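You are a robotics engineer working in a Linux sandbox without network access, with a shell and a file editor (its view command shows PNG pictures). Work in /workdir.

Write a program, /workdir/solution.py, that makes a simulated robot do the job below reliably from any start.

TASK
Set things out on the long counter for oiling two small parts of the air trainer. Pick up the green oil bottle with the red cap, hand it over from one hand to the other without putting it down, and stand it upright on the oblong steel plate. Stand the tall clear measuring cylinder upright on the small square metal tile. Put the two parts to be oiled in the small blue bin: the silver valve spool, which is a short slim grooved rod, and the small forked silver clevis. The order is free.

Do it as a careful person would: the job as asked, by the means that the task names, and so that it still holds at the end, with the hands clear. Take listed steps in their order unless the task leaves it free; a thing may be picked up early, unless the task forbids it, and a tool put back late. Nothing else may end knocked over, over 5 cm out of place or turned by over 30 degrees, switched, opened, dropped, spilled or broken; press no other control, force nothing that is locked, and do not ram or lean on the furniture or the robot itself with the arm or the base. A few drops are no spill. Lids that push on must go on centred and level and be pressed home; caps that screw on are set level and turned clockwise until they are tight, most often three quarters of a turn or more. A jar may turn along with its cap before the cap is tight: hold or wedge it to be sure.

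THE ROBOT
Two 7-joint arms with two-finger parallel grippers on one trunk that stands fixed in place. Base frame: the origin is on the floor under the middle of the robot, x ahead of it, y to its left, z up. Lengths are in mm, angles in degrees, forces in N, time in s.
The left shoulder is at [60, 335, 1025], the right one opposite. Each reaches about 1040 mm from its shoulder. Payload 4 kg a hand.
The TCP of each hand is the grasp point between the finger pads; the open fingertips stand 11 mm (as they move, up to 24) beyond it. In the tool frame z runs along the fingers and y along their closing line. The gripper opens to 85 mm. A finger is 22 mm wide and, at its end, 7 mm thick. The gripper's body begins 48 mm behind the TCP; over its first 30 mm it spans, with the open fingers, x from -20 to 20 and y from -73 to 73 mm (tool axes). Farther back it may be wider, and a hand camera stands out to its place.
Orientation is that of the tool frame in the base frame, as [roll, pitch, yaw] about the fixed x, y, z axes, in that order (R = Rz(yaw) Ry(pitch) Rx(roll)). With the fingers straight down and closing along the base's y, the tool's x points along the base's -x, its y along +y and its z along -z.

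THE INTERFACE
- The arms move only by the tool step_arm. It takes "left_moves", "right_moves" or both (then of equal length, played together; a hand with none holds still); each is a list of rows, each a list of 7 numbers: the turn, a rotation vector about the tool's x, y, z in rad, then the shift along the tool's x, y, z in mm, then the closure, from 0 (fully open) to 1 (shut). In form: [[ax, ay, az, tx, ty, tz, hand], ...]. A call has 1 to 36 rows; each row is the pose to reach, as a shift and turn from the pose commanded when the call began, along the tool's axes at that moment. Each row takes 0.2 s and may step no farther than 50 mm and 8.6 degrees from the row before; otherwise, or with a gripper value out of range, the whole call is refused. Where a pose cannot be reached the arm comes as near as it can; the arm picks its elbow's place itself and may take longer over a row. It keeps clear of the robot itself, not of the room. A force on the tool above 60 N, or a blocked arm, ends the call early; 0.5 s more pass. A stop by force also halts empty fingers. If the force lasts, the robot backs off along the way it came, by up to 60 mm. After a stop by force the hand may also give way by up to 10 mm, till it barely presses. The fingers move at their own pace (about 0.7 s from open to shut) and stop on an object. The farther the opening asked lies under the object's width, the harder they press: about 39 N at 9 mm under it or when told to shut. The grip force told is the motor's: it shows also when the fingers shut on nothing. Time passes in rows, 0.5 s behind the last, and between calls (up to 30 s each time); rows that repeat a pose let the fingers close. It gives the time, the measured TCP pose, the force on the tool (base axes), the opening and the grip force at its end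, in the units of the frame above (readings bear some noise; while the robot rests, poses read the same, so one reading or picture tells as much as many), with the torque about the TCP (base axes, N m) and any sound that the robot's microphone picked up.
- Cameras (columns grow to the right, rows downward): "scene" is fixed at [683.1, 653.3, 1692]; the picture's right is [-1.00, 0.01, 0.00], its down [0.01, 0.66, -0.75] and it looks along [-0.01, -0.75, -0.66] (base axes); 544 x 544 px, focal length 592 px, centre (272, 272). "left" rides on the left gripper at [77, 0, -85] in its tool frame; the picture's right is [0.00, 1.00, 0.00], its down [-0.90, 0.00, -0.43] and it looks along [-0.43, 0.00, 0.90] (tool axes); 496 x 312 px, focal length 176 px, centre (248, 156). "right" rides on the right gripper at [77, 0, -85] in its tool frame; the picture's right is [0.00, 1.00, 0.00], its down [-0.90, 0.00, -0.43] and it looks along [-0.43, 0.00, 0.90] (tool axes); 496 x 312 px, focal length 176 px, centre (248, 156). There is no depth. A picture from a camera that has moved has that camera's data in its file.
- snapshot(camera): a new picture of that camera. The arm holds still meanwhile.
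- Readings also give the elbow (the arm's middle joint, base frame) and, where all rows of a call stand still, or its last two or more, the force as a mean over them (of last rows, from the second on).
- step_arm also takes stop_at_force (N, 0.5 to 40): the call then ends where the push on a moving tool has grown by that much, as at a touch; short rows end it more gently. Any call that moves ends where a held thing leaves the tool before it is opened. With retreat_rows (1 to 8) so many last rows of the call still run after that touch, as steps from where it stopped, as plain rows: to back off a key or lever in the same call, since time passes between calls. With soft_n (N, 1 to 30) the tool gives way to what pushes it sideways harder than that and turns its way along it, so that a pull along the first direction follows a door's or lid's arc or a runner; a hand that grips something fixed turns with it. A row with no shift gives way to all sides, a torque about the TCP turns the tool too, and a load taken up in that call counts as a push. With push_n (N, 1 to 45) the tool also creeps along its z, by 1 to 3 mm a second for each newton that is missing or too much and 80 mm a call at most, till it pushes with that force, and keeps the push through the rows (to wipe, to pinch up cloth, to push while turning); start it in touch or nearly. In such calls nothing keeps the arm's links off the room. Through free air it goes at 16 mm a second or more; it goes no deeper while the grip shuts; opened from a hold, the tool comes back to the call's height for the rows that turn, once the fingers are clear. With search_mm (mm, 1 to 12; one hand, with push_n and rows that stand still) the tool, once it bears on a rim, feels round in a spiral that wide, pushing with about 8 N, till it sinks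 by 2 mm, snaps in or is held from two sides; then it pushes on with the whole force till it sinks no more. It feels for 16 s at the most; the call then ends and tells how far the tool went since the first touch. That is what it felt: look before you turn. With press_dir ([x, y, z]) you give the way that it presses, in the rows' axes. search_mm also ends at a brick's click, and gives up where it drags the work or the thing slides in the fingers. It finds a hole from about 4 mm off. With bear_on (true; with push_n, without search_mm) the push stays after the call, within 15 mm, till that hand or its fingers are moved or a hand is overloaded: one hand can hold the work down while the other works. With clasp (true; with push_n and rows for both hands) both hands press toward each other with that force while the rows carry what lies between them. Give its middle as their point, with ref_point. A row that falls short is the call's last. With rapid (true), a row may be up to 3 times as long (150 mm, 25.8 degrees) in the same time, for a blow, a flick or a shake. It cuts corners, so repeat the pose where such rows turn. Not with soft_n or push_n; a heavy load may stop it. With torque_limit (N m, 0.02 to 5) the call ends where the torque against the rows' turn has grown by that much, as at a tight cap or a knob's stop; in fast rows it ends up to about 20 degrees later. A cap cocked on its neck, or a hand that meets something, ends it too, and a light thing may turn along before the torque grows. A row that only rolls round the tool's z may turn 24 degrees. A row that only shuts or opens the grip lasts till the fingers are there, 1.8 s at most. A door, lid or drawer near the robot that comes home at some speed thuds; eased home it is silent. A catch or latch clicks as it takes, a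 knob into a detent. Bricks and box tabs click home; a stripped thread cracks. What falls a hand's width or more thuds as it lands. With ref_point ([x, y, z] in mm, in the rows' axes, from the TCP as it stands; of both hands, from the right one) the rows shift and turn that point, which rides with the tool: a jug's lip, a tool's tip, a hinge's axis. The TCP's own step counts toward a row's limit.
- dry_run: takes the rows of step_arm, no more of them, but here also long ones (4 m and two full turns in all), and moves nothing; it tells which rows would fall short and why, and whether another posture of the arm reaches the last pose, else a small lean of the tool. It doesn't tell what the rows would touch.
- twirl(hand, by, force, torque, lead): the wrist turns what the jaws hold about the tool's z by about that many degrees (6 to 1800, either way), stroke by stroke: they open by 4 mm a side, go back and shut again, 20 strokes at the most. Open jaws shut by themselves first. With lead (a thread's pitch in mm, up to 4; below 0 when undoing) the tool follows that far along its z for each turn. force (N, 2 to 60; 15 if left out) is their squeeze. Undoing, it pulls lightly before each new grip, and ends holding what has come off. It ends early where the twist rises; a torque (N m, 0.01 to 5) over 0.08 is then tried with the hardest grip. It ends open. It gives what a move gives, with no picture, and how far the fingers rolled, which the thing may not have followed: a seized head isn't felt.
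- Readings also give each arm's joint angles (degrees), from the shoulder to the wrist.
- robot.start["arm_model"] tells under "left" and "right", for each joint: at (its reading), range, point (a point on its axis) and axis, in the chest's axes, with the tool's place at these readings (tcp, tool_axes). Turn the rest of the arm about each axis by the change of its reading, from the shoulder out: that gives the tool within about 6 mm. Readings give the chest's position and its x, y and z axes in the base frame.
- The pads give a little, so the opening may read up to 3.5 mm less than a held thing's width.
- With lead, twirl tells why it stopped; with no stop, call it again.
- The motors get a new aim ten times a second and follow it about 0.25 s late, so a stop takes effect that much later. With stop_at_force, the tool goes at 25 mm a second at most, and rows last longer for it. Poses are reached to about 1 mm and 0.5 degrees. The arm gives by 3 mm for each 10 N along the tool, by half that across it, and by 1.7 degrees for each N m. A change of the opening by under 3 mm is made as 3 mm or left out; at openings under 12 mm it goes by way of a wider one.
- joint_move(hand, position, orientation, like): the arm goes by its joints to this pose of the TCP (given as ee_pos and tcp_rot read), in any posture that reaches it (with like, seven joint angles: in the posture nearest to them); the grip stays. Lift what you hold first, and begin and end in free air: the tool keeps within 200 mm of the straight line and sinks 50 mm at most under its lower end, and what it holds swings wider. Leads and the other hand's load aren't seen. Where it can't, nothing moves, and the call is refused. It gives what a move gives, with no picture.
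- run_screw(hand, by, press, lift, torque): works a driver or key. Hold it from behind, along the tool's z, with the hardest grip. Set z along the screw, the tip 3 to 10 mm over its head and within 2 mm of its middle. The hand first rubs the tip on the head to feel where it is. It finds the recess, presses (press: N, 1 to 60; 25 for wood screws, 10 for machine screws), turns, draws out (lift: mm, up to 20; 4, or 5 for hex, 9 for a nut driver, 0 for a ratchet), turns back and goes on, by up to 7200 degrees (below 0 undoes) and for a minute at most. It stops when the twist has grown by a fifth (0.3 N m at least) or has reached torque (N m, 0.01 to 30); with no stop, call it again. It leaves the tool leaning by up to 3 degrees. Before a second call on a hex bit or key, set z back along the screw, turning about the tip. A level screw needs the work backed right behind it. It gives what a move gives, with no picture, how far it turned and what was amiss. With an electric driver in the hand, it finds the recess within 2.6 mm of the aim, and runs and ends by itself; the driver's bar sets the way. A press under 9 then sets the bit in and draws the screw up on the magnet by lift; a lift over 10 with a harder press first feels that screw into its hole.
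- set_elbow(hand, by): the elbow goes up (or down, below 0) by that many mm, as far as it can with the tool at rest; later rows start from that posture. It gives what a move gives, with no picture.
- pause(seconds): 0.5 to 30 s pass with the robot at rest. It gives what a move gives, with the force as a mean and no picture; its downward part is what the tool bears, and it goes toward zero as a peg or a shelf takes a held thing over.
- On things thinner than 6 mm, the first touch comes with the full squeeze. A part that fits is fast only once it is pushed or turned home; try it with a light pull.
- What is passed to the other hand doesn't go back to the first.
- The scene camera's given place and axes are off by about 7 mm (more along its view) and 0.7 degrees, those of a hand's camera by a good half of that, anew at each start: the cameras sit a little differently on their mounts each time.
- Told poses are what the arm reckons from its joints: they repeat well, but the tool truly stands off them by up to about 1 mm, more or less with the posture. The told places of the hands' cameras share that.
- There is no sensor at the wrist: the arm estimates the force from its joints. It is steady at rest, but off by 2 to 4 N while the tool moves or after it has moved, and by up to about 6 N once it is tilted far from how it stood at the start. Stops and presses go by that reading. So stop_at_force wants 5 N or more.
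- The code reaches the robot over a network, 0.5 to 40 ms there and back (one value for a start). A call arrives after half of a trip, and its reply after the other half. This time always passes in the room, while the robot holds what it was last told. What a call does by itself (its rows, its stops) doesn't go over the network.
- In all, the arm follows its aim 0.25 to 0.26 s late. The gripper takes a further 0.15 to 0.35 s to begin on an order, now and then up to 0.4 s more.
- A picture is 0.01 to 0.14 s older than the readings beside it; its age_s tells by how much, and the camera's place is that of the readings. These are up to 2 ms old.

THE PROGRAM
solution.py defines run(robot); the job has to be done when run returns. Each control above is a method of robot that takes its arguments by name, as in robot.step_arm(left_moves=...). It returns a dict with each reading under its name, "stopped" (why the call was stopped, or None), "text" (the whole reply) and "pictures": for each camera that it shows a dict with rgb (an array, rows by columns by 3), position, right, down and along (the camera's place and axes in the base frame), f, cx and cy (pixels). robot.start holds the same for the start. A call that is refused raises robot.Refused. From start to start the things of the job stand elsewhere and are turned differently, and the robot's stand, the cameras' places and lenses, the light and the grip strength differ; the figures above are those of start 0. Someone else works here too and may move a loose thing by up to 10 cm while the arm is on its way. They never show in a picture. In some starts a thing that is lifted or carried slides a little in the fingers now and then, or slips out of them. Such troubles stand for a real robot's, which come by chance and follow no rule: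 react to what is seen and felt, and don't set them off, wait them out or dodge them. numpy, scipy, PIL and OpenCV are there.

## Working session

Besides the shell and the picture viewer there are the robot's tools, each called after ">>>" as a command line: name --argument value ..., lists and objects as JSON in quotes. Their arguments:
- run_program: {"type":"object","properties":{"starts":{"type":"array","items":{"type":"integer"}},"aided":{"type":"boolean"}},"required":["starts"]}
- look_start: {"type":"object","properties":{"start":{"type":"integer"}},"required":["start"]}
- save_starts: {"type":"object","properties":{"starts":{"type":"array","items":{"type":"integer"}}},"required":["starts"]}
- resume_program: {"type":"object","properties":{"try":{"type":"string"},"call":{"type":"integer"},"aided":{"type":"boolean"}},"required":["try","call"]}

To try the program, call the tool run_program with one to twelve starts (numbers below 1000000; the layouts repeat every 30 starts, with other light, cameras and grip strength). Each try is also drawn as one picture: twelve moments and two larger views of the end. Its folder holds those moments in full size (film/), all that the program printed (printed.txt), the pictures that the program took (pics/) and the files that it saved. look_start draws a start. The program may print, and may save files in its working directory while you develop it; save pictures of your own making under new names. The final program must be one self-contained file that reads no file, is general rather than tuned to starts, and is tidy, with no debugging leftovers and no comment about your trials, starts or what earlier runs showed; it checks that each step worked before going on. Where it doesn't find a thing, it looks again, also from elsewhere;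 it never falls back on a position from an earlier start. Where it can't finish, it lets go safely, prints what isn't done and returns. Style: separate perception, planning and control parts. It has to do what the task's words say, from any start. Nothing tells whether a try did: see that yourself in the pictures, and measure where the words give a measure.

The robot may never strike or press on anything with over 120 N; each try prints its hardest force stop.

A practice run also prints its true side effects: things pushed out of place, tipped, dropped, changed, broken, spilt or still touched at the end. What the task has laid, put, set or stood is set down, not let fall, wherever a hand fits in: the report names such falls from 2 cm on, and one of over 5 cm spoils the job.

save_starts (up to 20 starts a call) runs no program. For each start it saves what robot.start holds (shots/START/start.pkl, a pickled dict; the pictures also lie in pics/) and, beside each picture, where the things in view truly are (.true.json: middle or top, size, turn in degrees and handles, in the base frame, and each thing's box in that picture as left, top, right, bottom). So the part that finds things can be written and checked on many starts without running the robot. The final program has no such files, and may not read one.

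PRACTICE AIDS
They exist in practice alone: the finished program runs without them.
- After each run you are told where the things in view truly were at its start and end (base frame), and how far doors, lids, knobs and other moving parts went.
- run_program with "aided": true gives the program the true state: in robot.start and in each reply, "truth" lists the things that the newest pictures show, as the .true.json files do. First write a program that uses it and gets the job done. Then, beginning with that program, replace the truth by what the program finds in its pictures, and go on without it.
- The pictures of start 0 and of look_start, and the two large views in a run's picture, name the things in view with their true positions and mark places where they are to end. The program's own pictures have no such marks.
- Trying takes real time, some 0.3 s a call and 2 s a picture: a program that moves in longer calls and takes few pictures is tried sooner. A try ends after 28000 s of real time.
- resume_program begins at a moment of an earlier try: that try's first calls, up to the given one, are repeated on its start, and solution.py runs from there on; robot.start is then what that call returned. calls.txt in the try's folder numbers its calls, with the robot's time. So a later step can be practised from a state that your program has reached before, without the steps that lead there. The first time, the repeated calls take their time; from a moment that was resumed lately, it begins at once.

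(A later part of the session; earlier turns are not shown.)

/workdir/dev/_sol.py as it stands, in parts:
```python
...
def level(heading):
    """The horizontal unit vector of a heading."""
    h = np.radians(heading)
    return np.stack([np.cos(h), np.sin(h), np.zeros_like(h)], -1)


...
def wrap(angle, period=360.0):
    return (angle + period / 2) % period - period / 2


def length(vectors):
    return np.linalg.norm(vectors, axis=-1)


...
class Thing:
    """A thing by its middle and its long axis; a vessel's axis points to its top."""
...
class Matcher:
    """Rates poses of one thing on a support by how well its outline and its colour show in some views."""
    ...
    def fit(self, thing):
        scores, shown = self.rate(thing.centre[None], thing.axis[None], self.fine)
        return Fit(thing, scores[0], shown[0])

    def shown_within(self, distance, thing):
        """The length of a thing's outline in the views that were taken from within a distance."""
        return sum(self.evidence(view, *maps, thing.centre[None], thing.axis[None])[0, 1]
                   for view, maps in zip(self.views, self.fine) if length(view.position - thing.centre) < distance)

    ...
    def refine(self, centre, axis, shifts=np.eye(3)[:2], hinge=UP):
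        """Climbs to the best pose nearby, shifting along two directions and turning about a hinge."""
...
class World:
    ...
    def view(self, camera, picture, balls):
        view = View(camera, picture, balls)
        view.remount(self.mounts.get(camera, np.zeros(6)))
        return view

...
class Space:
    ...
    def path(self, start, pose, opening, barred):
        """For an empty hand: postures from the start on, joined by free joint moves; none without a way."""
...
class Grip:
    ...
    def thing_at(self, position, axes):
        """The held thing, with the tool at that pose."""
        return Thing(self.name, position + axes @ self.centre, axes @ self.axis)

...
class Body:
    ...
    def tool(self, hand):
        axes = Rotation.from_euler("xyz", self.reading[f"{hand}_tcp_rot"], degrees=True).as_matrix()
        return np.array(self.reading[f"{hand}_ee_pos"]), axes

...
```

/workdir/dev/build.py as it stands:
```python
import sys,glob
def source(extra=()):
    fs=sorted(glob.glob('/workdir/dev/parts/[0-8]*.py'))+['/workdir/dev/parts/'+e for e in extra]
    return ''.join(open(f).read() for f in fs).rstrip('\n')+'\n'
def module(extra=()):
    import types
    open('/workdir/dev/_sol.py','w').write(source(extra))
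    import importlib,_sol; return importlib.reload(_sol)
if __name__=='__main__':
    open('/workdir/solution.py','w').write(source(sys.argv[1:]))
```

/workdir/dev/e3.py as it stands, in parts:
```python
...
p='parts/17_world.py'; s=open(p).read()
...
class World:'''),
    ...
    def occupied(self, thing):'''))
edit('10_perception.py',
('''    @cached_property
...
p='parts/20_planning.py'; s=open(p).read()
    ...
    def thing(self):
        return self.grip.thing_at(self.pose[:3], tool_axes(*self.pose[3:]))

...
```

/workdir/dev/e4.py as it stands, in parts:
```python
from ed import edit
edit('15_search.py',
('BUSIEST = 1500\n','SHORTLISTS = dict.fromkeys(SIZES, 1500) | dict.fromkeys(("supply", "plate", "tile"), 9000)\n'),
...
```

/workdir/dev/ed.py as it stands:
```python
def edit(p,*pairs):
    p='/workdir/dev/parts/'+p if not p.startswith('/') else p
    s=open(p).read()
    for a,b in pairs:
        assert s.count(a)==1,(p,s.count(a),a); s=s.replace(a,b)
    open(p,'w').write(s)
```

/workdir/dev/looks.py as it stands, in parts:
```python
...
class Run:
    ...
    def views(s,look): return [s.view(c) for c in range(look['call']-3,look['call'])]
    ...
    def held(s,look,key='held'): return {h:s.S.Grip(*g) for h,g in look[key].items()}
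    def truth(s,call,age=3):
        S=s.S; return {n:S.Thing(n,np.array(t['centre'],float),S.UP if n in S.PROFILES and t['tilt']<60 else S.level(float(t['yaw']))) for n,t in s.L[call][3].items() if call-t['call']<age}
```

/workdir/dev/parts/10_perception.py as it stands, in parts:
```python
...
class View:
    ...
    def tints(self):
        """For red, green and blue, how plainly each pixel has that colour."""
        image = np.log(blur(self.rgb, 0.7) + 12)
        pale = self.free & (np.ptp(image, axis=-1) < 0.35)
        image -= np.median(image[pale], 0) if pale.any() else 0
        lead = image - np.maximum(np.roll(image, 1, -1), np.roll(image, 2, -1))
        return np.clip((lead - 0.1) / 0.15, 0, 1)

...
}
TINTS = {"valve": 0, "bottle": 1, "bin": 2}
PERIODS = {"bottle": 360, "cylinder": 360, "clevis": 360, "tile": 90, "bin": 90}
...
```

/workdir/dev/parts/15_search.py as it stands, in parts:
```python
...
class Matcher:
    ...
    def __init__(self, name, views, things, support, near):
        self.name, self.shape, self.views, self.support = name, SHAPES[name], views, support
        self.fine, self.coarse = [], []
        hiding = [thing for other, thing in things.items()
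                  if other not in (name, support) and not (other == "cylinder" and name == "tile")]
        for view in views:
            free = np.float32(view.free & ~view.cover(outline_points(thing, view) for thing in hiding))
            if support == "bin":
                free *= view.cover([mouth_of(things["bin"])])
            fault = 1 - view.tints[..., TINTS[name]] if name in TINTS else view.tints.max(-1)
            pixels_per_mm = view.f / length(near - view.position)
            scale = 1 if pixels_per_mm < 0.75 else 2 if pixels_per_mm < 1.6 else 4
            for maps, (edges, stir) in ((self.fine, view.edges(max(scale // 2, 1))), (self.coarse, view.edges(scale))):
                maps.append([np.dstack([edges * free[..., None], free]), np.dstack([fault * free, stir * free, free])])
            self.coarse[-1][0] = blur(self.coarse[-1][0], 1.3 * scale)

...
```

```bash
cd /workdir/dev; sed -n 441,870p parts/20_planning.py
```

```text
    def height(self):
        """How far over a vessel's foot the pads hold it."""
        return SIZES[self.name][2] / 2 - self.centre @ self.axis

    @property
    def precarious(self):
        return self.height > HIGHEST_HOLD.get(self.name, np.inf)

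    @property
    def endwise(self):
        return abs(self.axis[1]) > 0.7

    @cached_property
    def balls(self):
        """Balls round the held thing, in the tool frame."""
        if self.name not in PROFILES:
            long, _, thick = SIZES[self.name]
            spots = np.linspace(thick - long, long - thick, 5) / 2
            frame = np.array([self.axis, np.cross(self.axis, self.up), self.up])
            corners = grid(*[(-1, 1)] * 3).reshape(-1, 3) * (np.array(SIZES[self.name]) / 2 - 1) @ frame
            return np.array([(*(self.centre + s * self.axis), thick / 2) for s in spots]
                            + [(*(self.centre + corner), 1) for corner in corners if self.name == "clevis"])
        half = SIZES[self.name][2] / 2
        radius = SIZES[self.name][0] / 2
        across = np.array([(0, 1, 0), np.cross(self.axis, (0, 1, 0))])
        rim = (radius - 6) * level(np.arange(0, 360, 45))[:, :2] @ across + (6 - half) * self.axis
        core = [(*(self.centre + (h - half) * self.axis), radius_at(self.name, h))
                for h in np.linspace(radius, 2 * half - 12, 7)]
        return np.array(core + [(*(self.centre + point), 6) for point in rim])

    def ends_at(self, poses):
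        """Balls round the pads and the held thing at poses of the hand."""
        balls = np.vstack([pad_balls(self.width), self.balls])
        return carried(balls, poses[..., :3], tool_axes(poses[..., 3], poses[..., 4]))

    def hang(self, pitch):
        """How far the load or the fingertips reach below the TCP."""
        ends = self.ends_at(np.multiply.outer(pitch, (0, 0, 0, 0, 1)))
        return (ends[..., 3] - ends[..., 2]).max(-1)

    def hovering(self, pose):
        """The pose over a given one at which a carry ends."""
        return raised(pose, max(COUNTER + self.carry_heights[0] + self.hang(pose[4]) - pose[2], 0))

    def poses(self, centre, headings, pitch):
        """Poses of the hand that have the thing's middle at the given place."""
        headings, pitch = np.broadcast_arrays(np.array(headings, float), pitch)
        position = centre - tool_axes(headings, pitch) @ self.centre
        return np.concatenate([position, np.stack([headings, pitch], -1)], -1)

    def thing_at(self, position, axes):
        """The held thing, with the tool at that pose."""
        return Thing(self.name, position + axes @ self.centre, axes @ self.axis)

    def holding(self, centre, position, axes):
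        """This grip with the thing's middle at a place, but midway between the pads, and the tool at that pose."""
        return replace(self, centre=(centre - position) @ axes * (1, 0, 1))


def vessel_grip(name, height, pitch):
    """A grip round an upright vessel, at a height over its foot."""
    axes = tool_axes(0.0, pitch)
    centre = (SIZES[name][2] / 2 - height) * UP + (1 if name == "bottle" else 4, 0, 0)
    return Grip(name, 2 * radius_at(name, height), centre @ axes, UP @ axes, UP @ axes, 0.3 * (pitch - 30))


def part_grip(name, endwise, pitch, play, ahead, tip_gap):
    """A grip on a lying part, by its ends or across, with the fingertips just over the surface.

    The part's middle lies so far ahead of the middle of the pads.
    """
    width, middle = SIZES[name][0 if endwise else 1], SIZES[name][2] / 2
    tip, p = fingertip(width), np.radians(pitch)
    corner = tip * np.array([np.cos(p), 0, -np.sin(p)]) - PAD_HALF_WIDTH * np.array([np.sin(p), 0, np.cos(p)])
    rise = middle - tip_gap
    behind = rise / np.tan(p)
    before = min(rise * np.tan(p), 2 * PAD_HALF_WIDTH / np.sin(p) - behind)
    axes = tool_axes(0.0, pitch)
    centre = corner + ((before - behind) / 2 + ahead * (1 if endwise else 2), 0, rise)
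    axis = np.array([0.0, 1, 0]) if endwise else axes[0]
    merit = 4 - 0.25 * abs(85 - pitch) - 10 * endwise - abs(ahead) - 2 * tip_gap
    return Grip(name, width, centre @ axes, axis, UP @ axes, merit, play)


def backed_off(poses, distance):
    back = -distance * tool_axes(poses[..., 3], poses[..., 4])[..., 2]
    return poses + np.concatenate([back, 0 * back[..., :2]], -1)


def raised(poses, height):
    return poses + np.array([0, 0, height, 0, 0])


@dataclass
class Choice:
    """A rated way to take or leave a thing. A take names how it is left, and a place if that isn't the goal."""

    score: float = -np.inf
    hand: str = None
    grip: Grip = None
    pose: np.ndarray = None
    leave: "Choice" = None
    aside: Thing = None

    def __bool__(self):
        return bool(np.isfinite(self.score))

    def adapted_to(self, grip):
        """The pose that has the thing at the same place, after it has slid in the hand."""
        thing = self.grip.thing_at(self.pose[:3], tool_axes(*self.pose[3:]))
        return replace(self, grip=grip, pose=grip.poses(thing.centre, *self.pose[3:]))


def best(choices):
    return max(choices, key=lambda choice: choice.score, default=Choice())


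def jointly(*scores):
    """The score of steps that all have to work: mostly that of the worst."""
    return min(scores) + 0.1 * (np.mean(scores) - min(scores)) if np.isfinite(min(scores)) else -np.inf


def in_place(name, things, slack=1.0):
    """Whether a thing is seen to rest well on or in its goal."""
    thing, goal = things.get(name), things.get(GOALS[name])
    if thing is None or goal is None:
        return False
    offset = abs((thing.centre - goal.centre) @ turn_about(UP, goal.yaw))[:2]
    if name in PARTS:
        return offset.max() < BIN_INSIDE and thing.centre[2] < goal.top
    allowed = 10 * slack + np.array([PLATE_LEEWAY * (name == "bottle"), 0])
    return thing.standing and support_of(thing, things) == goal.name and (offset < allowed).all()


@dataclass
class Planner:
    """Chooses hands, grips and poses. Once the bottle is handed over, only its keeper takes it."""

    arms: dict
    things: dict
    giver: str = None
    keeper: str = None
    failures: tuple = ()
    leeway: float = 0.0

    def having(self, *things):
        return replace(self, things={**self.things, **{thing.name: thing for thing in things}})

    def space(self, hand, without=None, other=None):
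        things = {name: thing for name, thing in self.things.items() if name != without}
        return Space(self.arms[hand], things, other, leeway=self.leeway)

    def hands_for(self, name):
        return (self.keeper,) if name == "bottle" and self.keeper else HANDS

    def shunned(self, hand, poses):
        """A penalty for poses like those that have failed before."""
        return sum(25.0 * (length(pose_change(pose, poses)) < 20) for failed, pose in self.failures if failed == hand)

    def draw(self, hand, thing):
        """The change of pose that draws a far bottle along the counter to where the arm can lift it."""
        spoke = (self.arms[hand].shoulder - thing.centre) * (1, 1, 0)
        needed = thing is self.things.get("bottle") and support_of(thing, self.things) == "counter"
        return np.append(needed * max(length(spoke) - LIFTING_REACH, 0) * unit(spoke), (0, 0))

    def choose(self, hand, grip, thing, poses, merits=0.0, other=None):
        """The best of some poses at a thing, for coming or going empty and for rising or sinking with it."""
        space, touch = self.space(hand, thing.name, other), ("counter", support_of(thing, self.things))
        empty = np.stack([backed_off(poses, share * APPROACH) for share in (0, 0.3, 0.65, 1)], 1)
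        draw = self.draw(hand, thing)
        if length(draw) > LONGEST_DRAW:
            return Choice()
        loaded = np.stack([poses, raised(poses, grip.lift * (other is None))], 1) + draw
        scores = self.space(hand, thing.name).rate(loaded, grip.width, None if grip.name in PARTS else grip, touch)
        able = np.isfinite(scores)
        if able.any():
            scores[able] = np.minimum(scores[able], space.rate(empty[able], grip.opening, touch=touch))
        scores += grip.merit + merits - 0.25 * length(draw) - self.shunned(hand, poses)
        return Choice(scores.max(), hand, grip, poses[scores.argmax()])

    # Ways to take and to leave things

    def stand(self, hand, grip, thing, heading=None, other=None):
        """The best pose at which a grip meets an upright vessel, near a heading if one is given."""
        headings = self.space(hand).outward(thing.centre) + np.arange(-90, 91, 7.5)
        merits = 0.0 if heading is None else -0.12 * abs(wrap(headings - heading))
        return self.choose(hand, grip, thing, grip.poses(thing.centre, headings, grip.upright_pitch), merits, other)

    def on_goal(self, name, along=0.0):
        goal = self.things[GOALS[name]]
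        return upright(name, goal.centre + along * goal.axis, goal.top)

    def onto_goal(self, hand, grip, heading=None):
        """The best pose for standing a vessel on its goal; on the plate a little nearer if that is far."""
        choices = [self.stand(hand, grip, self.on_goal(grip.name), heading)]
        if grip.name == "bottle" and choices[0].score < 5:
            plate = self.things["plate"]
            nearer = np.sign((self.arms[hand].shoulder - plate.centre) @ plate.axis)
            for along in (PLATE_LEEWAY / 2, PLATE_LEEWAY):
                choice = self.stand(hand, grip, self.on_goal("bottle", nearer * along), heading)
                choices.append(replace(choice, score=choice.score - 0.3 * along))
        return best(choices)

    def bin_poses(self, hand, grip):
        """Poses at which a part can be let go in the bin, and their scores: the lower the better."""
        box, space = self.things["bin"], self.space(hand, grip.name)
        pitches = (90, 75, 60) if grip.endwise else (grip.upright_pitch,)
        options = []
        for turn, pitch, aside, ahead in product(range(0, 360, 45), pitches, range(-24, 25, 8), (0, 14)):
            along, across = level(box.yaw + turn + np.array([0, 90]))
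            if not (grip.endwise and ahead):
                shift = aside * along if grip.endwise else aside * across + ahead * along
                options.append(grip.poses(box.centre + shift, box.yaw + turn, pitch))
        options = np.array(options)
        options[:, 2] = box.seat + grip.hang(options[:, 4])
        poses, scores = [], []
        for drop, cost in DROP_COSTS.items():
            if np.max(scores, initial=-np.inf) < AMPLE_MARGIN - cost:
                rows = np.stack([raised(options, height) for height in (drop, 25, 45, OVER_BIN)], 1)
                poses.append(rows[:, 0])
                scores.append(space.rate(rows, grip.width + BIN_PLAY, grip, ("counter",), 8.0) - cost)
        poses = np.vstack(poses)
        return poses, np.concatenate(scores) - self.shunned(hand, poses)

    @cached_property
    def room_for_spool(self):
        """If the spool is still to be laid, the best ways to do it: their scores and the balls of the room needed."""
        take = "spool" in self.things and not in_place("spool", self.things) and self.part_transfer("spool")
        if not take:
            return None
        poses, scores = self.bin_poses(take.hand, take.grip)
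        top = np.argsort(-scores)[:30]
        return scores[top] - scores.max(), take.grip.ends_at(poses[top])

    def into_bin(self, hand, grip, heading=None):
        """The best pose at which to let a part go in the bin, leaving room for the other."""
        box = self.things["bin"]
        poses, scores = self.bin_poses(hand, grip)
        laid = carried(grip.balls, poses[:, :3], tool_axes(poses[:, 3], poses[:, 4]))
        if grip.name == "spool" and not in_place("clevis", self.things):
            scores += 0.7 * np.minimum(length((laid.mean(1)[:, :3] - box.centre)[:, :2]), 16)
        if grip.name == "clevis" and self.room_for_spool:
            losses, needed = self.room_for_spool
            laid[..., 2] -= (poses[:, 2] - grip.hang(poses[:, 4]) - box.seat)[:, None]
            scores += (losses - 3 * np.clip(8 - ball_gap(laid[:, None], needed), 0, 11)).max(-1)
        if heading is not None:
            outward = self.space(hand).outward(box.centre)
            scores -= 0.08 * abs(wrap(poses[:, 3] - outward) - wrap(heading - outward))
        return Choice(scores.max(), hand, grip, poses[scores.argmax()])

    def put_aside(self, hand, grip, pose):
        """The nearest pose at which a load can be left on bare counter."""
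        space = self.space(hand)
        radius = (SIZES[grip.name][0] + 1) / 2
        choice = Choice()
        for distance, direction in [(0, 0), *product((30, 60, 100, 160), range(0, 360, 45))]:
            place = pose[:3] + tool_axes(pose[3], pose[4]) @ grip.centre + distance * level(direction)
            place[2] = COUNTER + SIZES[grip.name][2] / 2
            bare = space.ground_gap(place) > radius + min(distance / 2, 15)
            if bare and place[0] > min(pose[0] - 10, SAFE_FROM_EDGE) and choice.score < 25 - 0.5 * distance:
                headings = np.append(pose[3], space.outward(place) + np.arange(-60, 61, 20))
                merits = -0.5 * distance - 0.3 * np.minimum(abs(wrap(headings - pose[3])), 60)
                poses = grip.poses(place, headings, grip.upright_pitch)
                choice = best([choice, self.choose(hand, grip, Thing(grip.name, place, UP), poses, merits)])
        return choice

    # Whole transfers

    def part_transfer(self, name):
        return next(filter(None, (self.part_transfer_with(name, *kind) for kind in PART_GRIPS)), Choice())

    def part_transfer_with(self, name, play, shifts, tip_gaps, leeway):
        part, plans = self.things[name], []
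        for endwise, hand in product((False, True), HANDS):
            takes = []
            for pitch, ahead, tip_gap in product((90, 80, 70, 60, 50, 42), shifts, tip_gaps):
                grip = part_grip(name, endwise, pitch, play, ahead, tip_gap)
                poses = grip.poses(part.centre, part.yaw + 90 * endwise + np.array([0, 180]), pitch)
                takes.append(replace(self, leeway=leeway).choose(hand, grip, part, poses))
            for take in sorted(filter(None, takes), key=lambda choice: -choice.score)[:2]:
                if take.score > best(plans).score - 3:
                    leave = self.into_bin(hand, take.grip, take.pose[3])
                    plans.append(replace(take, score=jointly(take.score, 10 + leave.score), leave=leave))
        return best(plans)

    def vessel_transfer(self, name, aside=None):
        """One hand moves a standing vessel onto its goal, or to a place aside."""
        plans = []
        for hand, pitch in product(self.hands_for(name), (10, 18, 25, 32)):
            grip = vessel_grip(name, HIGH_GRIPS[name], pitch)
            take = self.stand(hand, grip, self.things[name])
            if take:
                leave = self.stand(hand, grip, aside) if aside else self.onto_goal(hand, grip)
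                plans.append(replace(take, score=jointly(take.score, leave.score), leave=leave, aside=aside))
        return best(plans)

    def bottle_transfer(self):
        """One hand takes the bottle high or low; the other takes it over there where it is free."""
        high = [vessel_grip("bottle", HIGH_GRIPS["bottle"], pitch) for pitch in (8, 15, 22)]
        low = [vessel_grip("bottle", LOW_GRIP, pitch) for pitch in (10, 14, 18)]
        plans = []
        for giver, (first, second) in product(HANDS, ((high, low), (low, high))):
            take = best(self.stand(giver, grip, self.things["bottle"]) for grip in first)
            if take:
                leave = best(self.onto_goal(OTHER[giver], grip) for grip in second)
                score = jointly(take.score, leave.score) + 30 * (giver == self.giver)
                plans.append(replace(take, score=score, leave=leave))
        return best(plans)

    def righting(self, name):
        """One hand takes a lying vessel from above, to stand it up nearby."""
        vessel, plans = self.things[name], []
        for hand, height, pitch in product(self.hands_for(name), (80, 60, 100), (4, 12, 20)):
            grip = vessel_grip(name, height, pitch)
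            poses = grip.poses(vessel.centre, [vessel.yaw], pitch + 90)
            take = self.choose(hand, grip, vessel, poses, -0.2 * abs(height - 80))
            plans.append(replace(take, aside=vessel))
        return best(plans)

    def transfer(self, name):
        if name in PARTS:
            return self.part_transfer(name)
        if not self.things[name].standing:
            return self.righting(name)
        return self.bottle_transfer() if name == "bottle" and not self.keeper else self.vessel_transfer(name)

    def detour(self, side, start, goal):
        """A penalty for a way of the bottle that is roundabout or high."""
        space = self.space(side.hand, "bottle")
        poses = space.haul(space.arm.inverse(start), start, goal, side.grip, "plate")
        if poses is None:
            return 100.0
        return 0.08 * max(length(np.diff(poses[:, :3], axis=0)).sum() - length((goal - start)[:3]) - 25, 0)

    def meeting(self, take, start):
        """The pose in which the giver offers the bottle: low, over bare counter and on its way."""
        giver, receiver = take, take.leave
        places = grid(np.arange(520.0, 821, 60), np.arange(-420, 241, 60), (0, 60, 140)).reshape(-1, 3)
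        costs = 0.25 * places[:, 2] + 0.03 * sum(length((places - side.pose[:3])[:, :2]) for side in (giver, receiver))
        costs += 0.6 * np.clip(60 - self.space(giver.hand, "bottle").ground_gap(places), 0, 40)
        places[:, 2] += COUNTER + giver.grip.carry_heights[0] + SIZES["bottle"][2] / 2
        sides = []
        for side in (giver, receiver):
            headings = (-1 if side.hand == "left" else 1) * np.array([20, 35, 50, 65, 80])
            poses = side.grip.poses(places[:, None], headings + np.zeros((len(places), 1)), side.grip.upright_pitch)
            rows = np.stack([poses, backed_off(poses, APPROACH)], -2).reshape(-1, 2, 5)
            space = self.space(side.hand, "bottle")
            scores = np.minimum(space.rate(rows, FULL_OPENING), space.rate(rows[:, :1], side.grip.width, side.grip))
            sides.append((poses, scores.reshape(poses.shape[:2]) - self.shunned(side.hand, poses)))
        (gives, give_scores), (takes, take_scores) = sides
        scores = np.minimum(give_scores[:, :, None], take_scores[:, None, :]) - costs[:, None, None]
        scores -= 0.4 * np.maximum(110 - abs(gives[:, :, None, 3] - takes[:, None, :, 3]), 0)
        plans = {}
        for index in np.argsort(-scores, axis=None)[:200]:
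            place, i, j = np.unravel_index(index, scores.shape)
            score, give, get = scores[place, i, j], gives[place, i], takes[place, j]
            if len(plans) == MEETINGS_TRIED or score <= best(plans.values()).score:
                break
            pair = [np.vstack(self.arms[hand].balls(self.arms[hand].inverse(pose), FULL_OPENING))
                    for hand, pose in ((giver.hand, give), (receiver.hand, get))]
            if place not in plans and ball_gap(*pair) > 4:
                score -= self.detour(giver, start, give) + self.detour(receiver, get, receiver.grip.hovering(receiver.pose))
                plans[place] = Choice(score, giver.hand, giver.grip, give)
        return best(plans.values())

    def take_over(self, hand, held, bottle, other):
        """The best way to take the bottle above or below the grip in which the other hand holds it."""
        below = min(LOW_GRIP, held.height - GRIP_SPACING + 3)
        above = max(HIGH_GRIPS["bottle"], held.height + GRIP_SPACING - 3)
        plans = []
        for height, pitch in product((below, above), (4, 10, 14, 18, 22)):
            grip = vessel_grip("bottle", height, pitch)
            take = 18 < height < HIGHEST_HOLD["bottle"] - 6 and self.stand(hand, grip, bottle, other=other)
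            if take:
                plans.append(replace(take, score=jointly(take.score + 12, self.onto_goal(hand, grip).score)))
        return best(plans)

    # The order

    def best_order(self, names):
        """The open transfers as choices, in the order whose worst step is best."""
        known = {}

        def steps(order):
            for i, name in enumerate(order):
                moved = tuple(sorted(set(order[:i]) & set(PROFILES)))
                if (name, moved) not in known:
                    known[name, moved] = self.having(*map(self.on_goal, moved)).transfer(name)
                yield name, known[name, moved]

        def rating(order):
            scores = np.maximum([choice.score for _, choice in steps(order)], -1000)
            rolls_about = set(PARTS) <= set(order) and order.index("spool") < order.index("clevis")
            return scores.mean() + min(scores.min(), 20) - 3 * rolls_about

        return dict(steps(max(permutations(names), key=rating)))

    def making_way(self, name):
        """A vessel's move to a free place after which a transfer that can't be done now can be done."""
        plans = []
        places = grid(np.arange(530.0, 831, 75), np.arange(-490, 211, 70), [COUNTER]).reshape(-1, 3)
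        for vessel in (self.things[other] for other in PROFILES if other in self.things):
            out_of_reach = upright(vessel.name, (5000, 0), COUNTER)
            if not vessel.standing or not (vessel.name == name or self.having(out_of_reach).transfer(name)):
                continue
            free = places[self.space("left", vessel.name).ground_gap(places) > 65]
            for place in free[np.argsort(length(free - vessel.centre))]:
                after = self.having(upright(vessel.name, place, COUNTER))
                score = after.transfer(name).score
                if score > best(plans).score and GOALS[vessel.name] in self.things:
                    move = self.vessel_transfer(vessel.name, after.things[vessel.name])
                    plans.append(replace(move, score=min(move.score, score, after.transfer(vessel.name).score)))
                if best(plans).score > 12:
                    break
        return best(plans)

    def next_take(self, names):
        """What to take next, and how."""
        steps = self.best_order(names)
        for name, choice in steps.items():
            if not choice and not self.transfer(name):
                move = self.making_way(name)
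                if move:
                    return move
        return next(filter(None, map(self.transfer, steps)), Choice())
```

```bash
cd /workdir/dev; cat t_green.py; echo ------; cat t_bin.py; echo -----; cat t_replay.py; echo -----; cat t_surv3.py; echo ----; cat looks.py; ls; ls ../runs | tail -30; df -h /workdir | tail -1
```

```text
import t_surv2 as T2,sys,time,numpy as np,data,pickle
from multiprocessing import Pool
S=T2.S
def one(run):
    V,E=data.calibrated(S,run,upto=22); views=[v[1] for v in V][:9]; T=data.truth(S,V[8][2]); out=[]
    for v in views:
        image=np.log(S.blur(v.rgb,0.7)+12); pale=v.free&(np.ptp(image,axis=-1)<0.35); image-=np.median(image[pale],0)
        for name in('bottle','bin','valve'):
            t=T[name]; sh=S.SHAPES[name]; fr=S.frames_of(sh,t.centre,t.axis,v); P=t.centre+(fr@sh.core).T
            c,r,d=v.project(P)
            for k,(x,y,z) in enumerate(zip(c,r,d)):
                if z>10 and 0<x<v.rgb.shape[1]-1 and 0<y<v.rgb.shape[0]-1 and v.free[int(y+.5),int(x+.5)]: out.append((name,v.camera,k,image[int(y+.5),int(x+.5)],v.rgb[int(y+.5),int(x+.5)]))
    return out
if __name__=='__main__':
    rs=T2.runs()
    with Pool(2) as p: X=dict(zip(rs,p.map(one,rs,1)))
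    pickle.dump(X,open('/tmp/green.pkl','wb'))
------
import build,looks,sys,numpy as np,cv2,data
S=build.module(); np.set_printoptions(precision=1,suppress=True,linewidth=200)
R=looks.Run(S,sys.argv[1]); a,b=int(sys.argv[2]),int(sys.argv[3]); ims=[]
for lk in R.looks:
    call=lk['call']-1
    if not a<=call<=b: continue
    T=R.truth(call,9999); V=R.views(lk); B={n:S.Thing(*t) for n,t in lk['before'].items()}; held=R.held(lk,'held_after')
    loads={g.name:g.thing_at(*R.tool(call,h)) for h,g in held.items()}
    m=S.Matcher('bin',V,{**B,**loads},'counter',B['bin'].centre); old=m.fit(B['bin']); new=m.refine(B['bin'].centre,B['bin'].axis); tr=m.fit(T['bin'])
    per=lambda t:' '.join('%.2f/%.0f'%(e[0]/(e[1]+1e-9),e[1]) for e in (m.evidence(v,*mp,t.centre[None],t.axis[None])[0] for v,mp in zip(V,m.fine)))
    print(call,'true-bel',(T['bin'].centre-B['bin'].centre)[:2],'old %.2f new %.2f true %.2f'%(old.score,new.score,tr.score),'new-true',(new.thing.centre-T['bin'].centre)[:2],'close %.0f'%m.shown_within(350,new.thing),'| new',per(new.thing))
    ims.append(np.hstack([cv2.resize(data.draw(S,v,[B['bin']],1),(312*v.rgb.shape[1]//v.rgb.shape[0],312)) for v in V]))
cv2.imwrite('m0.png',np.vstack(ims[:4])[...,::-1])
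-----
"""replays the looks of runs through the tracker: false alarms with true beliefs; recall with displaced beliefs"""
import build,looks,sys,glob,os,pickle,time,numpy as np
S=build.module(); np.set_printoptions(precision=1,suppress=True,linewidth=200)
def one(run):
    R=looks.Run(S,run); rng=np.random.default_rng(0); out=[]; B=R.things(R.looks[0]); W=S.World(); t0=time.process_time(); spent=0
    for li,lk in enumerate(R.looks):
        call=lk['call']-1; T=R.truth(call,9999); fresh=R.truth(call,3); V=R.views(lk); held=R.held(lk,'held_after'); names={g.name for g in held.values()}
        T['supply']=B['supply']; T['valve']=B['valve']
        loads={g.name:g.thing_at(*R.tool(call,h)) for h,g in held.items()}; things={n:t for n,t in T.items() if n not in names}
        things={n:(t if n in B and n in S.BYSTANDERS else S.Thing(n,t.centre+1.5*S.level(rng.uniform(0,360)),t.axis)) for n,t in things.items()}
        W.things=dict(things); t0=time.process_time(); W.update(V,loads); spent+=time.process_time()-t0
        tcps=[R.tool(call,h)[0] for h in S.HANDS]
        for n,t in things.items():
            if n not in fresh or (n in S.PROFILES and not t.standing): continue
            d=S.length(W.things[n].centre-T[n].centre); near=min(S.length(p-t.centre) for p in tcps)
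            out.append(dict(kind='stay',run=run,call=call,name=n,d=d,gone=bool(W.gone[n]),near=near,sup=S.support_of(t,things)))
        for n,t in things.items():
            if n not in fresh or (n in S.PROFILES and not t.standing) or S.support_of(t,things) not in('counter','supply'): continue
            near=min(S.length(p-t.centre) for p in tcps)
            if (near>190 and li%6) or any(S.support_of(o,things)==n for o in things.values()): continue
            for k in range(30):
                dist=rng.uniform(25,100); c=t.centre+dist*S.level(rng.uniform(0,360)); p=S.Thing(n,c,t.axis if t.standing else S.level(t.yaw+rng.uniform(-15,15)))
                sup=S.support_of(t,things)
                if (things[sup].gap_to(c)<-10 if sup!='counter' else c[0]>470 and all(o.gap_to(c)>max(S.SIZES[n][:2])/2 for m,o in things.items() if m!=n) and c[1]<S.trainer_side(things)-50):
                    W.things={**things,n:p}; W.follow(n,V,loads)
                    out.append(dict(kind='move',run=run,call=call,name=n,d=S.length(W.things[n].centre-T[n].centre),went=S.length(W.things[n].centre-c),dist=dist,gone=bool(W.gone[n]),near=near)); break
    print(run,'cpu per look %.2f'%(spent/len(R.looks)),flush=True)
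    return out
def report(D):
    for n in S.SIZES:
        A=[r for r in D if r['name']==n and r['kind']=='stay']
        bad=[r for r in A if r['d']>6]; gone=[r for r in A if r['gone']]
        print(n,len(A),'false moves',[(r['run'][-3:],r['call'],round(r['d'])) for r in bad][:8],len(bad),'false gone',[(r['run'][-3:],r['call'],round(r['near'])) for r in gone][:6],len(gone))
        for lo,hi in((0,190),(190,1e9)):
            M=[r for r in D if r['name']==n and r['kind']=='move' and lo<r['near']<=hi]
            if M: print('    near' if lo==0 else '    far ',len(M),'found',sum(r['d']<7 for r in M),'gone',sum(r['d']>=7 and r['gone'] for r in M),'wrong jump',sum(r['d']>=7 and r['went']>20 for r in M),'missed',[(r['run'][-3:],r['call'],round(r['dist'])) for r in M if r['d']>=7 and not r['gone']][:6*(lo==0)])
if __name__=='__main__':
    from multiprocessing import Pool
    runs=[os.path.basename(r) for a in sys.argv[1:] for r in sorted(glob.glob('/workdir/runs/'+a))]
    with Pool(2) as p: D=sum(p.map(one,runs,1),[])
    pickle.dump(D,open('/tmp/replay.pkl','wb')); report(D)
-----
import t_surv2 as T2,sys,time,numpy as np,data
from multiprocessing import Pool
S=T2.S
def one(run):
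    V,E=data.calibrated(S,run,upto=22); views=[v[1] for v in V][:9]; T=data.truth(S,V[8][2]); t=time.time()
    W=S.World(); W.mounts=E; W.find(list(S.SIZES),views)
    err={n:(S.length(W.things[n].centre-T[n].centre) if n in W.things else 999) for n in S.SIZES if n in T}
    return '%s %.0fs max %.1f '%(run,time.time()-t,max(v for n,v in err.items() if n not in S.BYSTANDERS))+str({n:round(e) for n,e in err.items() if e>(5 if n not in S.BYSTANDERS else 9)})
if __name__=='__main__':
    with Pool(2) as p: print(' | '.join(p.map(one,sys.argv[1:] or T2.runs(),1)))
----
"""replay of logged looks"""
import show,pickle,glob,numpy as np
from scipy.spatial.transform import Rotation as R
class Run:
    def __init__(s,S,run):
        s.S=S; s.name=run; s.dir=glob.glob(f'/workdir/runs/{run}')[0]; s.L=pickle.load(open(s.dir+'/log.pkl','rb')); s.looks=pickle.load(open(s.dir+'/looks.pkl','rb'))
        st=s.L[0][2]; s.arms={h:S.Arm(st['arm_model'][h],np.array(st['chest position'])) for h in S.HANDS}; s.mounts=s.looks[0]['mounts'] if s.looks else {}
    def reading(s,call):
        while 'left_ee_pos' not in s.L[call][2]: call-=1
        return s.L[call][2]
    def joints(s,call,h): return np.array(s.reading(call)[h+'_joint angles'])
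    def tool(s,call,h):
        r=s.reading(call); return np.array(r[h+'_ee_pos']),R.from_euler('xyz',r[h+'_tcp_rot'],degrees=True).as_matrix()
    def balls(s,call,h,load=None): return np.vstack(s.arms[h].balls(s.joints(call,h),min(85,s.reading(call)[h+'_opening']),load))
    def view(s,call):
        n,k,r,T=s.L[call]; v=s.S.View(k['camera'],r['pictures'][k['camera']],np.vstack([s.balls(call,h) for h in s.S.HANDS])); v.remount(s.mounts.get(k['camera'],np.zeros(6))); return v
    def views(s,look): return [s.view(c) for c in range(look['call']-3,look['call'])]
    def look_at(s,call): return [l for l in s.looks if l['call']-1<=call][-1]
    def things(s,look,key='before'): return {n:s.S.Thing(*t) for n,t in look[key].items()}
    def held(s,look,key='held'): return {h:s.S.Grip(*g) for h,g in look[key].items()}
    def truth(s,call,age=3):
        S=s.S; return {n:S.Thing(n,np.array(t['centre'],float),S.UP if n in S.PROFILES and t['tilt']<60 else S.level(float(t['yaw']))) for n,t in s.L[call][3].items() if call-t['call']<age}
_sol.py
base.py
binlog.py
build.py
corr.py
crops.py
cross.py
data.py
e1.py
e2.py
e3.py
e4.py
e5.py
e6.py
ed.py
gaps.py
grips.py
heights.py
inhand.pkl
inhand_pic.py
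jumps.py
k2.py
kin.py
kin2.py
looks.py
losses.py
m0.png
m1.png
montage.py
ortho.py
parts
parts_ctx5
resume.py
show.py
sketch.py
slack.py
slides.py
slides2.py
state.py
t19.py
t_bin.py
t_cal.py
t_find.py
t_follow.py
t_gate.py
t_green.py
t_inhand.py
t_inhand2.py
t_plan.py
t_profile.py
t_rank.py
t_replay.py
t_surv.py
t_surv2.py
t_surv3.py
t_tight.py
t_track.py
t_track2.py
t_v.py
t_why.py
thing_pic.py
tilts.py
truth.py
018_start48
018_start49
019_start37
019_start38
019_start39
019_start40
019_start41
019_start42
019_start43
019_start44
020_start41
020_start45
020_start46
020_start47
020_start48
020_start49
020_start60
020_start61
020_start62
020_start63
021_start64
021_start65
021_start66
021_start67
021_start68
021_start69
021_start70
021_start71
021_start72
021_start73
/dev/vda        252G   15G   68G  18% /
```

```bash
cd /workdir/dev; cat t_surv2.py; cp -r parts parts_ctx6; python3 - <<'E'
from ed import edit
edit('10_perception.py',
("""        lead = image - np.maximum(np.roll(image, 1, -1), np.roll(image, 2, -1))
""","""        others = np.stack([np.roll(image, shift, -1) for shift in (1, 2)])
        lead = image - 0.75 * others.max(0) - 0.25 * others.min(0)
"""),
("""TINTS = {"valve": 0, "bottle": 1, "bin": 2}""","""TINTS = {"valve": [0], "bottle": [0, 1], "bin": [2]}"""))
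edit('15_search.py',
("fault = 1 - view.tints[..., TINTS[name]] if name in TINTS","fault = 1 - view.tints[..., TINTS[name]].max(-1) if name in TINTS"))
E
ls -la /tmp/*.pkl
```

```text
import sys,time,glob,os,pickle,build,data,numpy as np
from multiprocessing import Pool
np.set_printoptions(precision=0,suppress=True,linewidth=200)
S=build.module()
import cv2; cv2.setNumThreads(1)
def runs():
    R={}
    for f in sorted(glob.glob('/workdir/runs/*/log.pkl')):
        r=f.split('/')[-2]; n,s=r.split('_start')
        if int(n)>=7 and int(n) not in (10,11,13,14,15): R[int(s)]=r
    return [R[s] for s in sorted(R)]
def one(run):
    V,E=data.calibrated(S,run,upto=22); views=[v[1] for v in V][:9]; T=data.truth(S,V[8][2]); out={}
    for name in S.SIZES:
        if name not in T: continue
        things={n:t for n,t in T.items() if list(S.SIZES).index(n)<list(S.SIZES).index(name)}
        t=time.time(); F=S.search(name,views,things); t=time.time()-t
        m=S.Matcher(name,views,things,S.support_of(T[name],things),T[name].centre); f=m.refine(T[name].centre,T[name].axis)
        out[name]=dict(t=t,true=(f.score,f.shown,S.length(f.thing.centre-T[name].centre)),F=[(f.score,f.shown,S.length(f.thing.centre-T[name].centre),f.thing.centre) for f in F])
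    return out
def report(R,names,weight=lambda s,n:s):
    for n in names:
        rows=[]
        for run,r in R.items():
            if n not in r: continue
            F=r[n]['F']; good=max([weight(f[0],f[1]) for f in F if f[2]<(8 if n not in S.BYSTANDERS else 15)]+[0]); bad=max([(weight(f[0],f[1]),f[1],tuple(f[3].round())) for f in F if f[2]>(8 if n not in S.BYSTANDERS else 15)]+[(0,0,0)])
            rows.append((bad[0]/(good+1e-6),run,good,bad,r[n]['true'],r[n]['t']))
        rows.sort(key=lambda x:-x[0]); g=[x[2] for x in rows]; b=[x[3][0] for x in rows]
        print(f'{n:9s} n={len(rows)} true min {min(g):.2f} med {np.median(g):.2f} shown min {min(x[4][1] for x in rows):.0f}| false max {max(b):.2f} med {np.median(b):.2f} | {np.mean([x[5] for x in rows]):.1f}s')
        for x in rows[:4]:
            if x[0]>0.6: print(f'     ratio {min(x[0],9):.2f} {x[1]} good {x[2]:.2f} (at truth {x[4][0]:.2f}/{x[4][1]:.0f}) bad {x[3][0]:.2f}/{x[3][1]:.0f} at',np.array(x[3][2]))
if __name__=='__main__':
    rs=runs()
    with Pool(2) as p: R=dict(zip(rs,p.map(one,rs,1)))
    pickle.dump(R,open(sys.argv[1],'wb')); report(R,S.SIZES)
-rw-r--r-- 1 agent agent     379 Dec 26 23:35 /tmp/cal_005_start0.pkl
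-rw-r--r-- 1 agent agent     379 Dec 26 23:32 /tmp/cal_005_start1.pkl
-rw-r--r-- 1 agent agent     379 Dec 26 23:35 /tmp/cal_006_start10.pkl
-rw-r--r-- 1 agent agent     379 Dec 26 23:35 /tmp/cal_006_start3.pkl
-rw-r--r-- 1 agent agent     379 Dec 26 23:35 /tmp/cal_006_start4.pkl
-rw-r--r-- 1 agent agent     379 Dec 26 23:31 /tmp/cal_006_start5.pkl
-rw-r--r-- 1 agent agent     379 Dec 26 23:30 /tmp/cal_006_start6.pkl
-rw-r--r-- 1 agent agent     379 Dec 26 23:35 /tmp/cal_006_start7.pkl
-rw-r--r-- 1 agent agent     379 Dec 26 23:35 /tmp/cal_006_start8.pkl
-rw-r--r-- 1 agent agent     379 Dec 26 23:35 /tmp/cal_006_start9.pkl
-rw-r--r-- 1 agent agent     379 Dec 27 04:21 /tmp/cal_007_start0.pkl
-rw-r--r-- 1 agent agent     379 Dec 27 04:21 /tmp/cal_008_start2.pkl
-rw-r--r-- 1 agent agent     379 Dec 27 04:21 /tmp/cal_008_start3.pkl
-rw-r--r-- 1 agent agent     379 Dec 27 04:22 /tmp/cal_008_start4.pkl
-rw-r--r-- 1 agent agent     379 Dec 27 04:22 /tmp/cal_008_start5.pkl
-rw-r--r-- 1 agent agent     379 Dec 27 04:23 /tmp/cal_008_start8.pkl
-rw-r--r-- 1 agent agent     379 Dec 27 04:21 /tmp/cal_009_start1.pkl
-rw-r--r-- 1 agent agent     379 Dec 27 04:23 /tmp/cal_009_start10.pkl
-rw-r--r-- 1 agent agent     379 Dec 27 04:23 /tmp/cal_009_start11.pkl
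-rw-r--r-- 1 agent agent     379 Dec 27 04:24 /tmp/cal_009_start12.pkl
-rw-r--r-- 1 agent agent     379 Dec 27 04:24 /tmp/cal_009_start13.pkl
-rw-r--r-- 1 agent agent     379 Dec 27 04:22 /tmp/cal_009_start7.pkl
-rw-r--r-- 1 agent agent     379 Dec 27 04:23 /tmp/cal_009_start9.pkl
-rw-r--r-- 1 agent agent     379 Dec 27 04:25 /tmp/cal_012_start16.pkl
-rw-r--r-- 1 agent agent     379 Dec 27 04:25 /tmp/cal_012_start18.pkl
-rw-r--r-- 1 agent agent     379 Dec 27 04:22 /tmp/cal_012_start6.pkl
-rw-r--r-- 1 agent agent     379 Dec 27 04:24 /tmp/cal_016_start14.pkl
-rw-r--r-- 1 agent agent     379 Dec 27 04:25 /tmp/cal_016_start17.pkl
-rw-r--r-- 1 agent agent     379 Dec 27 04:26 /tmp/cal_016_start30.pkl
-rw-r--r-- 1 agent agent     379 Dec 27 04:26 /tmp/cal_016_start31.pkl
-rw-r--r-- 1 agent agent     379 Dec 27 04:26 /tmp/cal_016_start32.pkl
-rw-r--r-- 1 agent agent     379 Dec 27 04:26 /tmp/cal_016_start33.pkl
-rw-r--r-- 1 agent agent     379 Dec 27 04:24 /tmp/cal_017_start15.pkl
-rw-r--r-- 1 agent agent     379 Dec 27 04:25 /tmp/cal_017_start19.pkl
-rw-r--r-- 1 agent agent     379 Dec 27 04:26 /tmp/cal_017_start34.pkl
-rw-r--r-- 1 agent agent     379 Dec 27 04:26 /tmp/cal_017_start35.pkl
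-rw-r--r-- 1 agent agent     379 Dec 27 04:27 /tmp/cal_017_start36.pkl
-rw-r--r-- 1 agent agent     379 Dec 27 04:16 /tmp/cal_017_start37.pkl
-rw-r--r-- 1 agent agent     379 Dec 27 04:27 /tmp/cal_018_start38.pkl
-rw-r--r-- 1 agent agent     379 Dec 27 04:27 /tmp/cal_018_start39.pkl
-rw-r--r-- 1 agent agent     379 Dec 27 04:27 /tmp/cal_018_start40.pkl
-rw-r--r-- 1 agent agent     379 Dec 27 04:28 /tmp/cal_018_start41.pkl
-rw-r--r-- 1 agent agent     379 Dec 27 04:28 /tmp/cal_018_start42.pkl
-rw-r--r-- 1 agent agent     379 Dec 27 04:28 /tmp/cal_018_start43.pkl
-rw-r--r-- 1 agent agent     379 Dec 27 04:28 /tmp/cal_018_start44.pkl
-rw-r--r-- 1 agent agent     379 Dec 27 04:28 /tmp/cal_018_start45.pkl
-rw-r--r-- 1 agent agent     379 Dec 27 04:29 /tmp/cal_018_start46.pkl
-rw-r--r-- 1 agent agent     379 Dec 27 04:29 /tmp/cal_018_start47.pkl
-rw-r--r-- 1 agent agent     379 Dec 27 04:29 /tmp/cal_018_start48.pkl
-rw-r--r-- 1 agent agent     379 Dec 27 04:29 /tmp/cal_018_start49.pkl
-rw-r--r-- 1 agent agent     379 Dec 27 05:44 /tmp/cal_019_start37.pkl
-rw-r--r-- 1 agent agent     379 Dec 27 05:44 /tmp/cal_019_start38.pkl
-rw-r--r-- 1 agent agent     379 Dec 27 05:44 /tmp/cal_019_start39.pkl
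-rw-r--r-- 1 agent agent     379 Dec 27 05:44 /tmp/cal_019_start40.pkl
-rw-r--r-- 1 agent agent     379 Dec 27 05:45 /tmp/cal_019_start42.pkl
-rw-r--r-- 1 agent agent     379 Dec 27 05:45 /tmp/cal_019_start43.pkl
-rw-r--r-- 1 agent agent     379 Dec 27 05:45 /tmp/cal_019_start44.pkl
-rw-r--r-- 1 agent agent     379 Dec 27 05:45 /tmp/cal_020_start41.pkl
-rw-r--r-- 1 agent agent     379 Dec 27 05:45 /tmp/cal_020_start45.pkl
-rw-r--r-- 1 agent agent     379 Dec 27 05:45 /tmp/cal_020_start46.pkl
-rw-r--r-- 1 agent agent     379 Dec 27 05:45 /tmp/cal_020_start47.pkl
-rw-r--r-- 1 agent agent     379 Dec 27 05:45 /tmp/cal_020_start48.pkl
-rw-r--r-- 1 agent agent     379 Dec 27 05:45 /tmp/cal_020_start49.pkl
-rw-r--r-- 1 agent agent     379 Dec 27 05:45 /tmp/cal_020_start60.pkl
-rw-r--r-- 1 agent agent     379 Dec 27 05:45 /tmp/cal_020_start61.pkl
-rw-r--r-- 1 agent agent     379 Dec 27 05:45 /tmp/cal_020_start62.pkl
-rw-r--r-- 1 agent agent     379 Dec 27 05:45 /tmp/cal_020_start63.pkl
-rw-r--r-- 1 agent agent     379 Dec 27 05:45 /tmp/cal_021_start64.pkl
-rw-r--r-- 1 agent agent     379 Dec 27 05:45 /tmp/cal_021_start65.pkl
-rw-r--r-- 1 agent agent     379 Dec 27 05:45 /tmp/cal_021_start66.pkl
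-rw-r--r-- 1 agent agent     379 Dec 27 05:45 /tmp/cal_021_start67.pkl
-rw-r--r-- 1 agent agent     379 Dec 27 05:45 /tmp/cal_021_start68.pkl
-rw-r--r-- 1 agent agent     379 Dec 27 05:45 /tmp/cal_021_start69.pkl
-rw-r--r-- 1 agent agent     379 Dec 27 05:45 /tmp/cal_021_start70.pkl
-rw-r--r-- 1 agent agent     379 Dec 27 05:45 /tmp/cal_021_start71.pkl
-rw-r--r-- 1 agent agent     379 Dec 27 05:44 /tmp/cal_021_start72.pkl
-rw-r--r-- 1 agent agent     379 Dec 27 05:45 /tmp/cal_021_start73.pkl
-rw-r--r-- 1 agent agent  642135 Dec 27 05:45 /tmp/green.pkl
-rw-r--r-- 1 agent agent  376793 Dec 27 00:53 /tmp/replay.pkl
-rw-r--r-- 1 agent agent  711772 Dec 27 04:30 /tmp/surv_a.pkl
-rw-r--r-- 1 agent agent 1256100 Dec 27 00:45 /tmp/track.pkl
```

```bash
cd /workdir/dev; export OMP_NUM_THREADS=1 OPENBLAS_NUM_THREADS=1
cat > t_bin2.py <<'E'
"""bin fits at every look: belief = survey estimate carried along with the truth's moves"""
import build,looks,sys,glob,os,pickle,numpy as np,cv2
cv2.setNumThreads(1)
S=build.module()
def one(run):
    R=looks.Run(S,run); out=[]
    if not R.looks or 'bin' not in R.looks[0]['before']: return out
    B0=S.Thing(*R.looks[0]['before']['bin']); T0=R.truth(20,9999)['bin']; rng=np.random.default_rng(0)
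    for lk in R.looks:
        call=lk['call']-1; T=R.truth(call,9999); held=R.held(lk,'held_after')
        if 'bin' not in lk['before']: continue
        tcp={h:R.tool(call,h)[0] for h in S.HANDS}; near=min(S.length(p-T['bin'].centre) for p in tcp.values())
        carrying=[g.name for g in held.values() if g.name in S.PARTS]
        if not (carrying and near<170) and rng.random()>0.15: continue
        V=R.views(lk); B={n:S.Thing(*t) for n,t in lk['before'].items()}
        loads={g.name:g.thing_at(*R.tool(call,h)) for h,g in held.items()}
        moved=S.length(T['bin'].centre-T0.centre)
        bel=B0 if moved<1 else T['bin']
        m=S.Matcher('bin',V,{**B,**loads},'counter',bel.centre); row=dict(run=run,call=call,near=near,carrying=bool(carrying),moved=moved,err=S.length(bel.centre-T['bin'].centre),cases=[])
        for d in (0,6,10,16,25):
            b=S.Thing('bin',bel.centre+d*S.level(rng.uniform(0,360)),S.level(bel.yaw+rng.uniform(-1,1)*d*0.4))
            old=m.fit(b); new=m.refine(b.centre,b.axis)
            row['cases'].append(dict(d=d,old=old.score,shown=old.shown,new=new.score,go=S.length(new.thing.centre-b.centre),turn=S.wrap(new.thing.yaw-b.yaw,90),err=S.length(new.thing.centre-T['bin'].centre),close=m.shown_within(350,new.thing)))
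        out.append(row)
    return out
if __name__=='__main__':
    from multiprocessing import Pool
    runs=[os.path.basename(r) for a in sys.argv[1:] for r in sorted(glob.glob('/workdir/runs/'+a))]
    with Pool(2) as p: D=sum(p.map(one,runs,1),[])
    pickle.dump(D,open('/tmp/bin2.pkl','wb')); print(len(D))
E
time python3 t_bin2.py '019*' '020*' '021*'
```

```text
953
real	1m47.994s
user	3m22.727s
sys	0m3.602s
```

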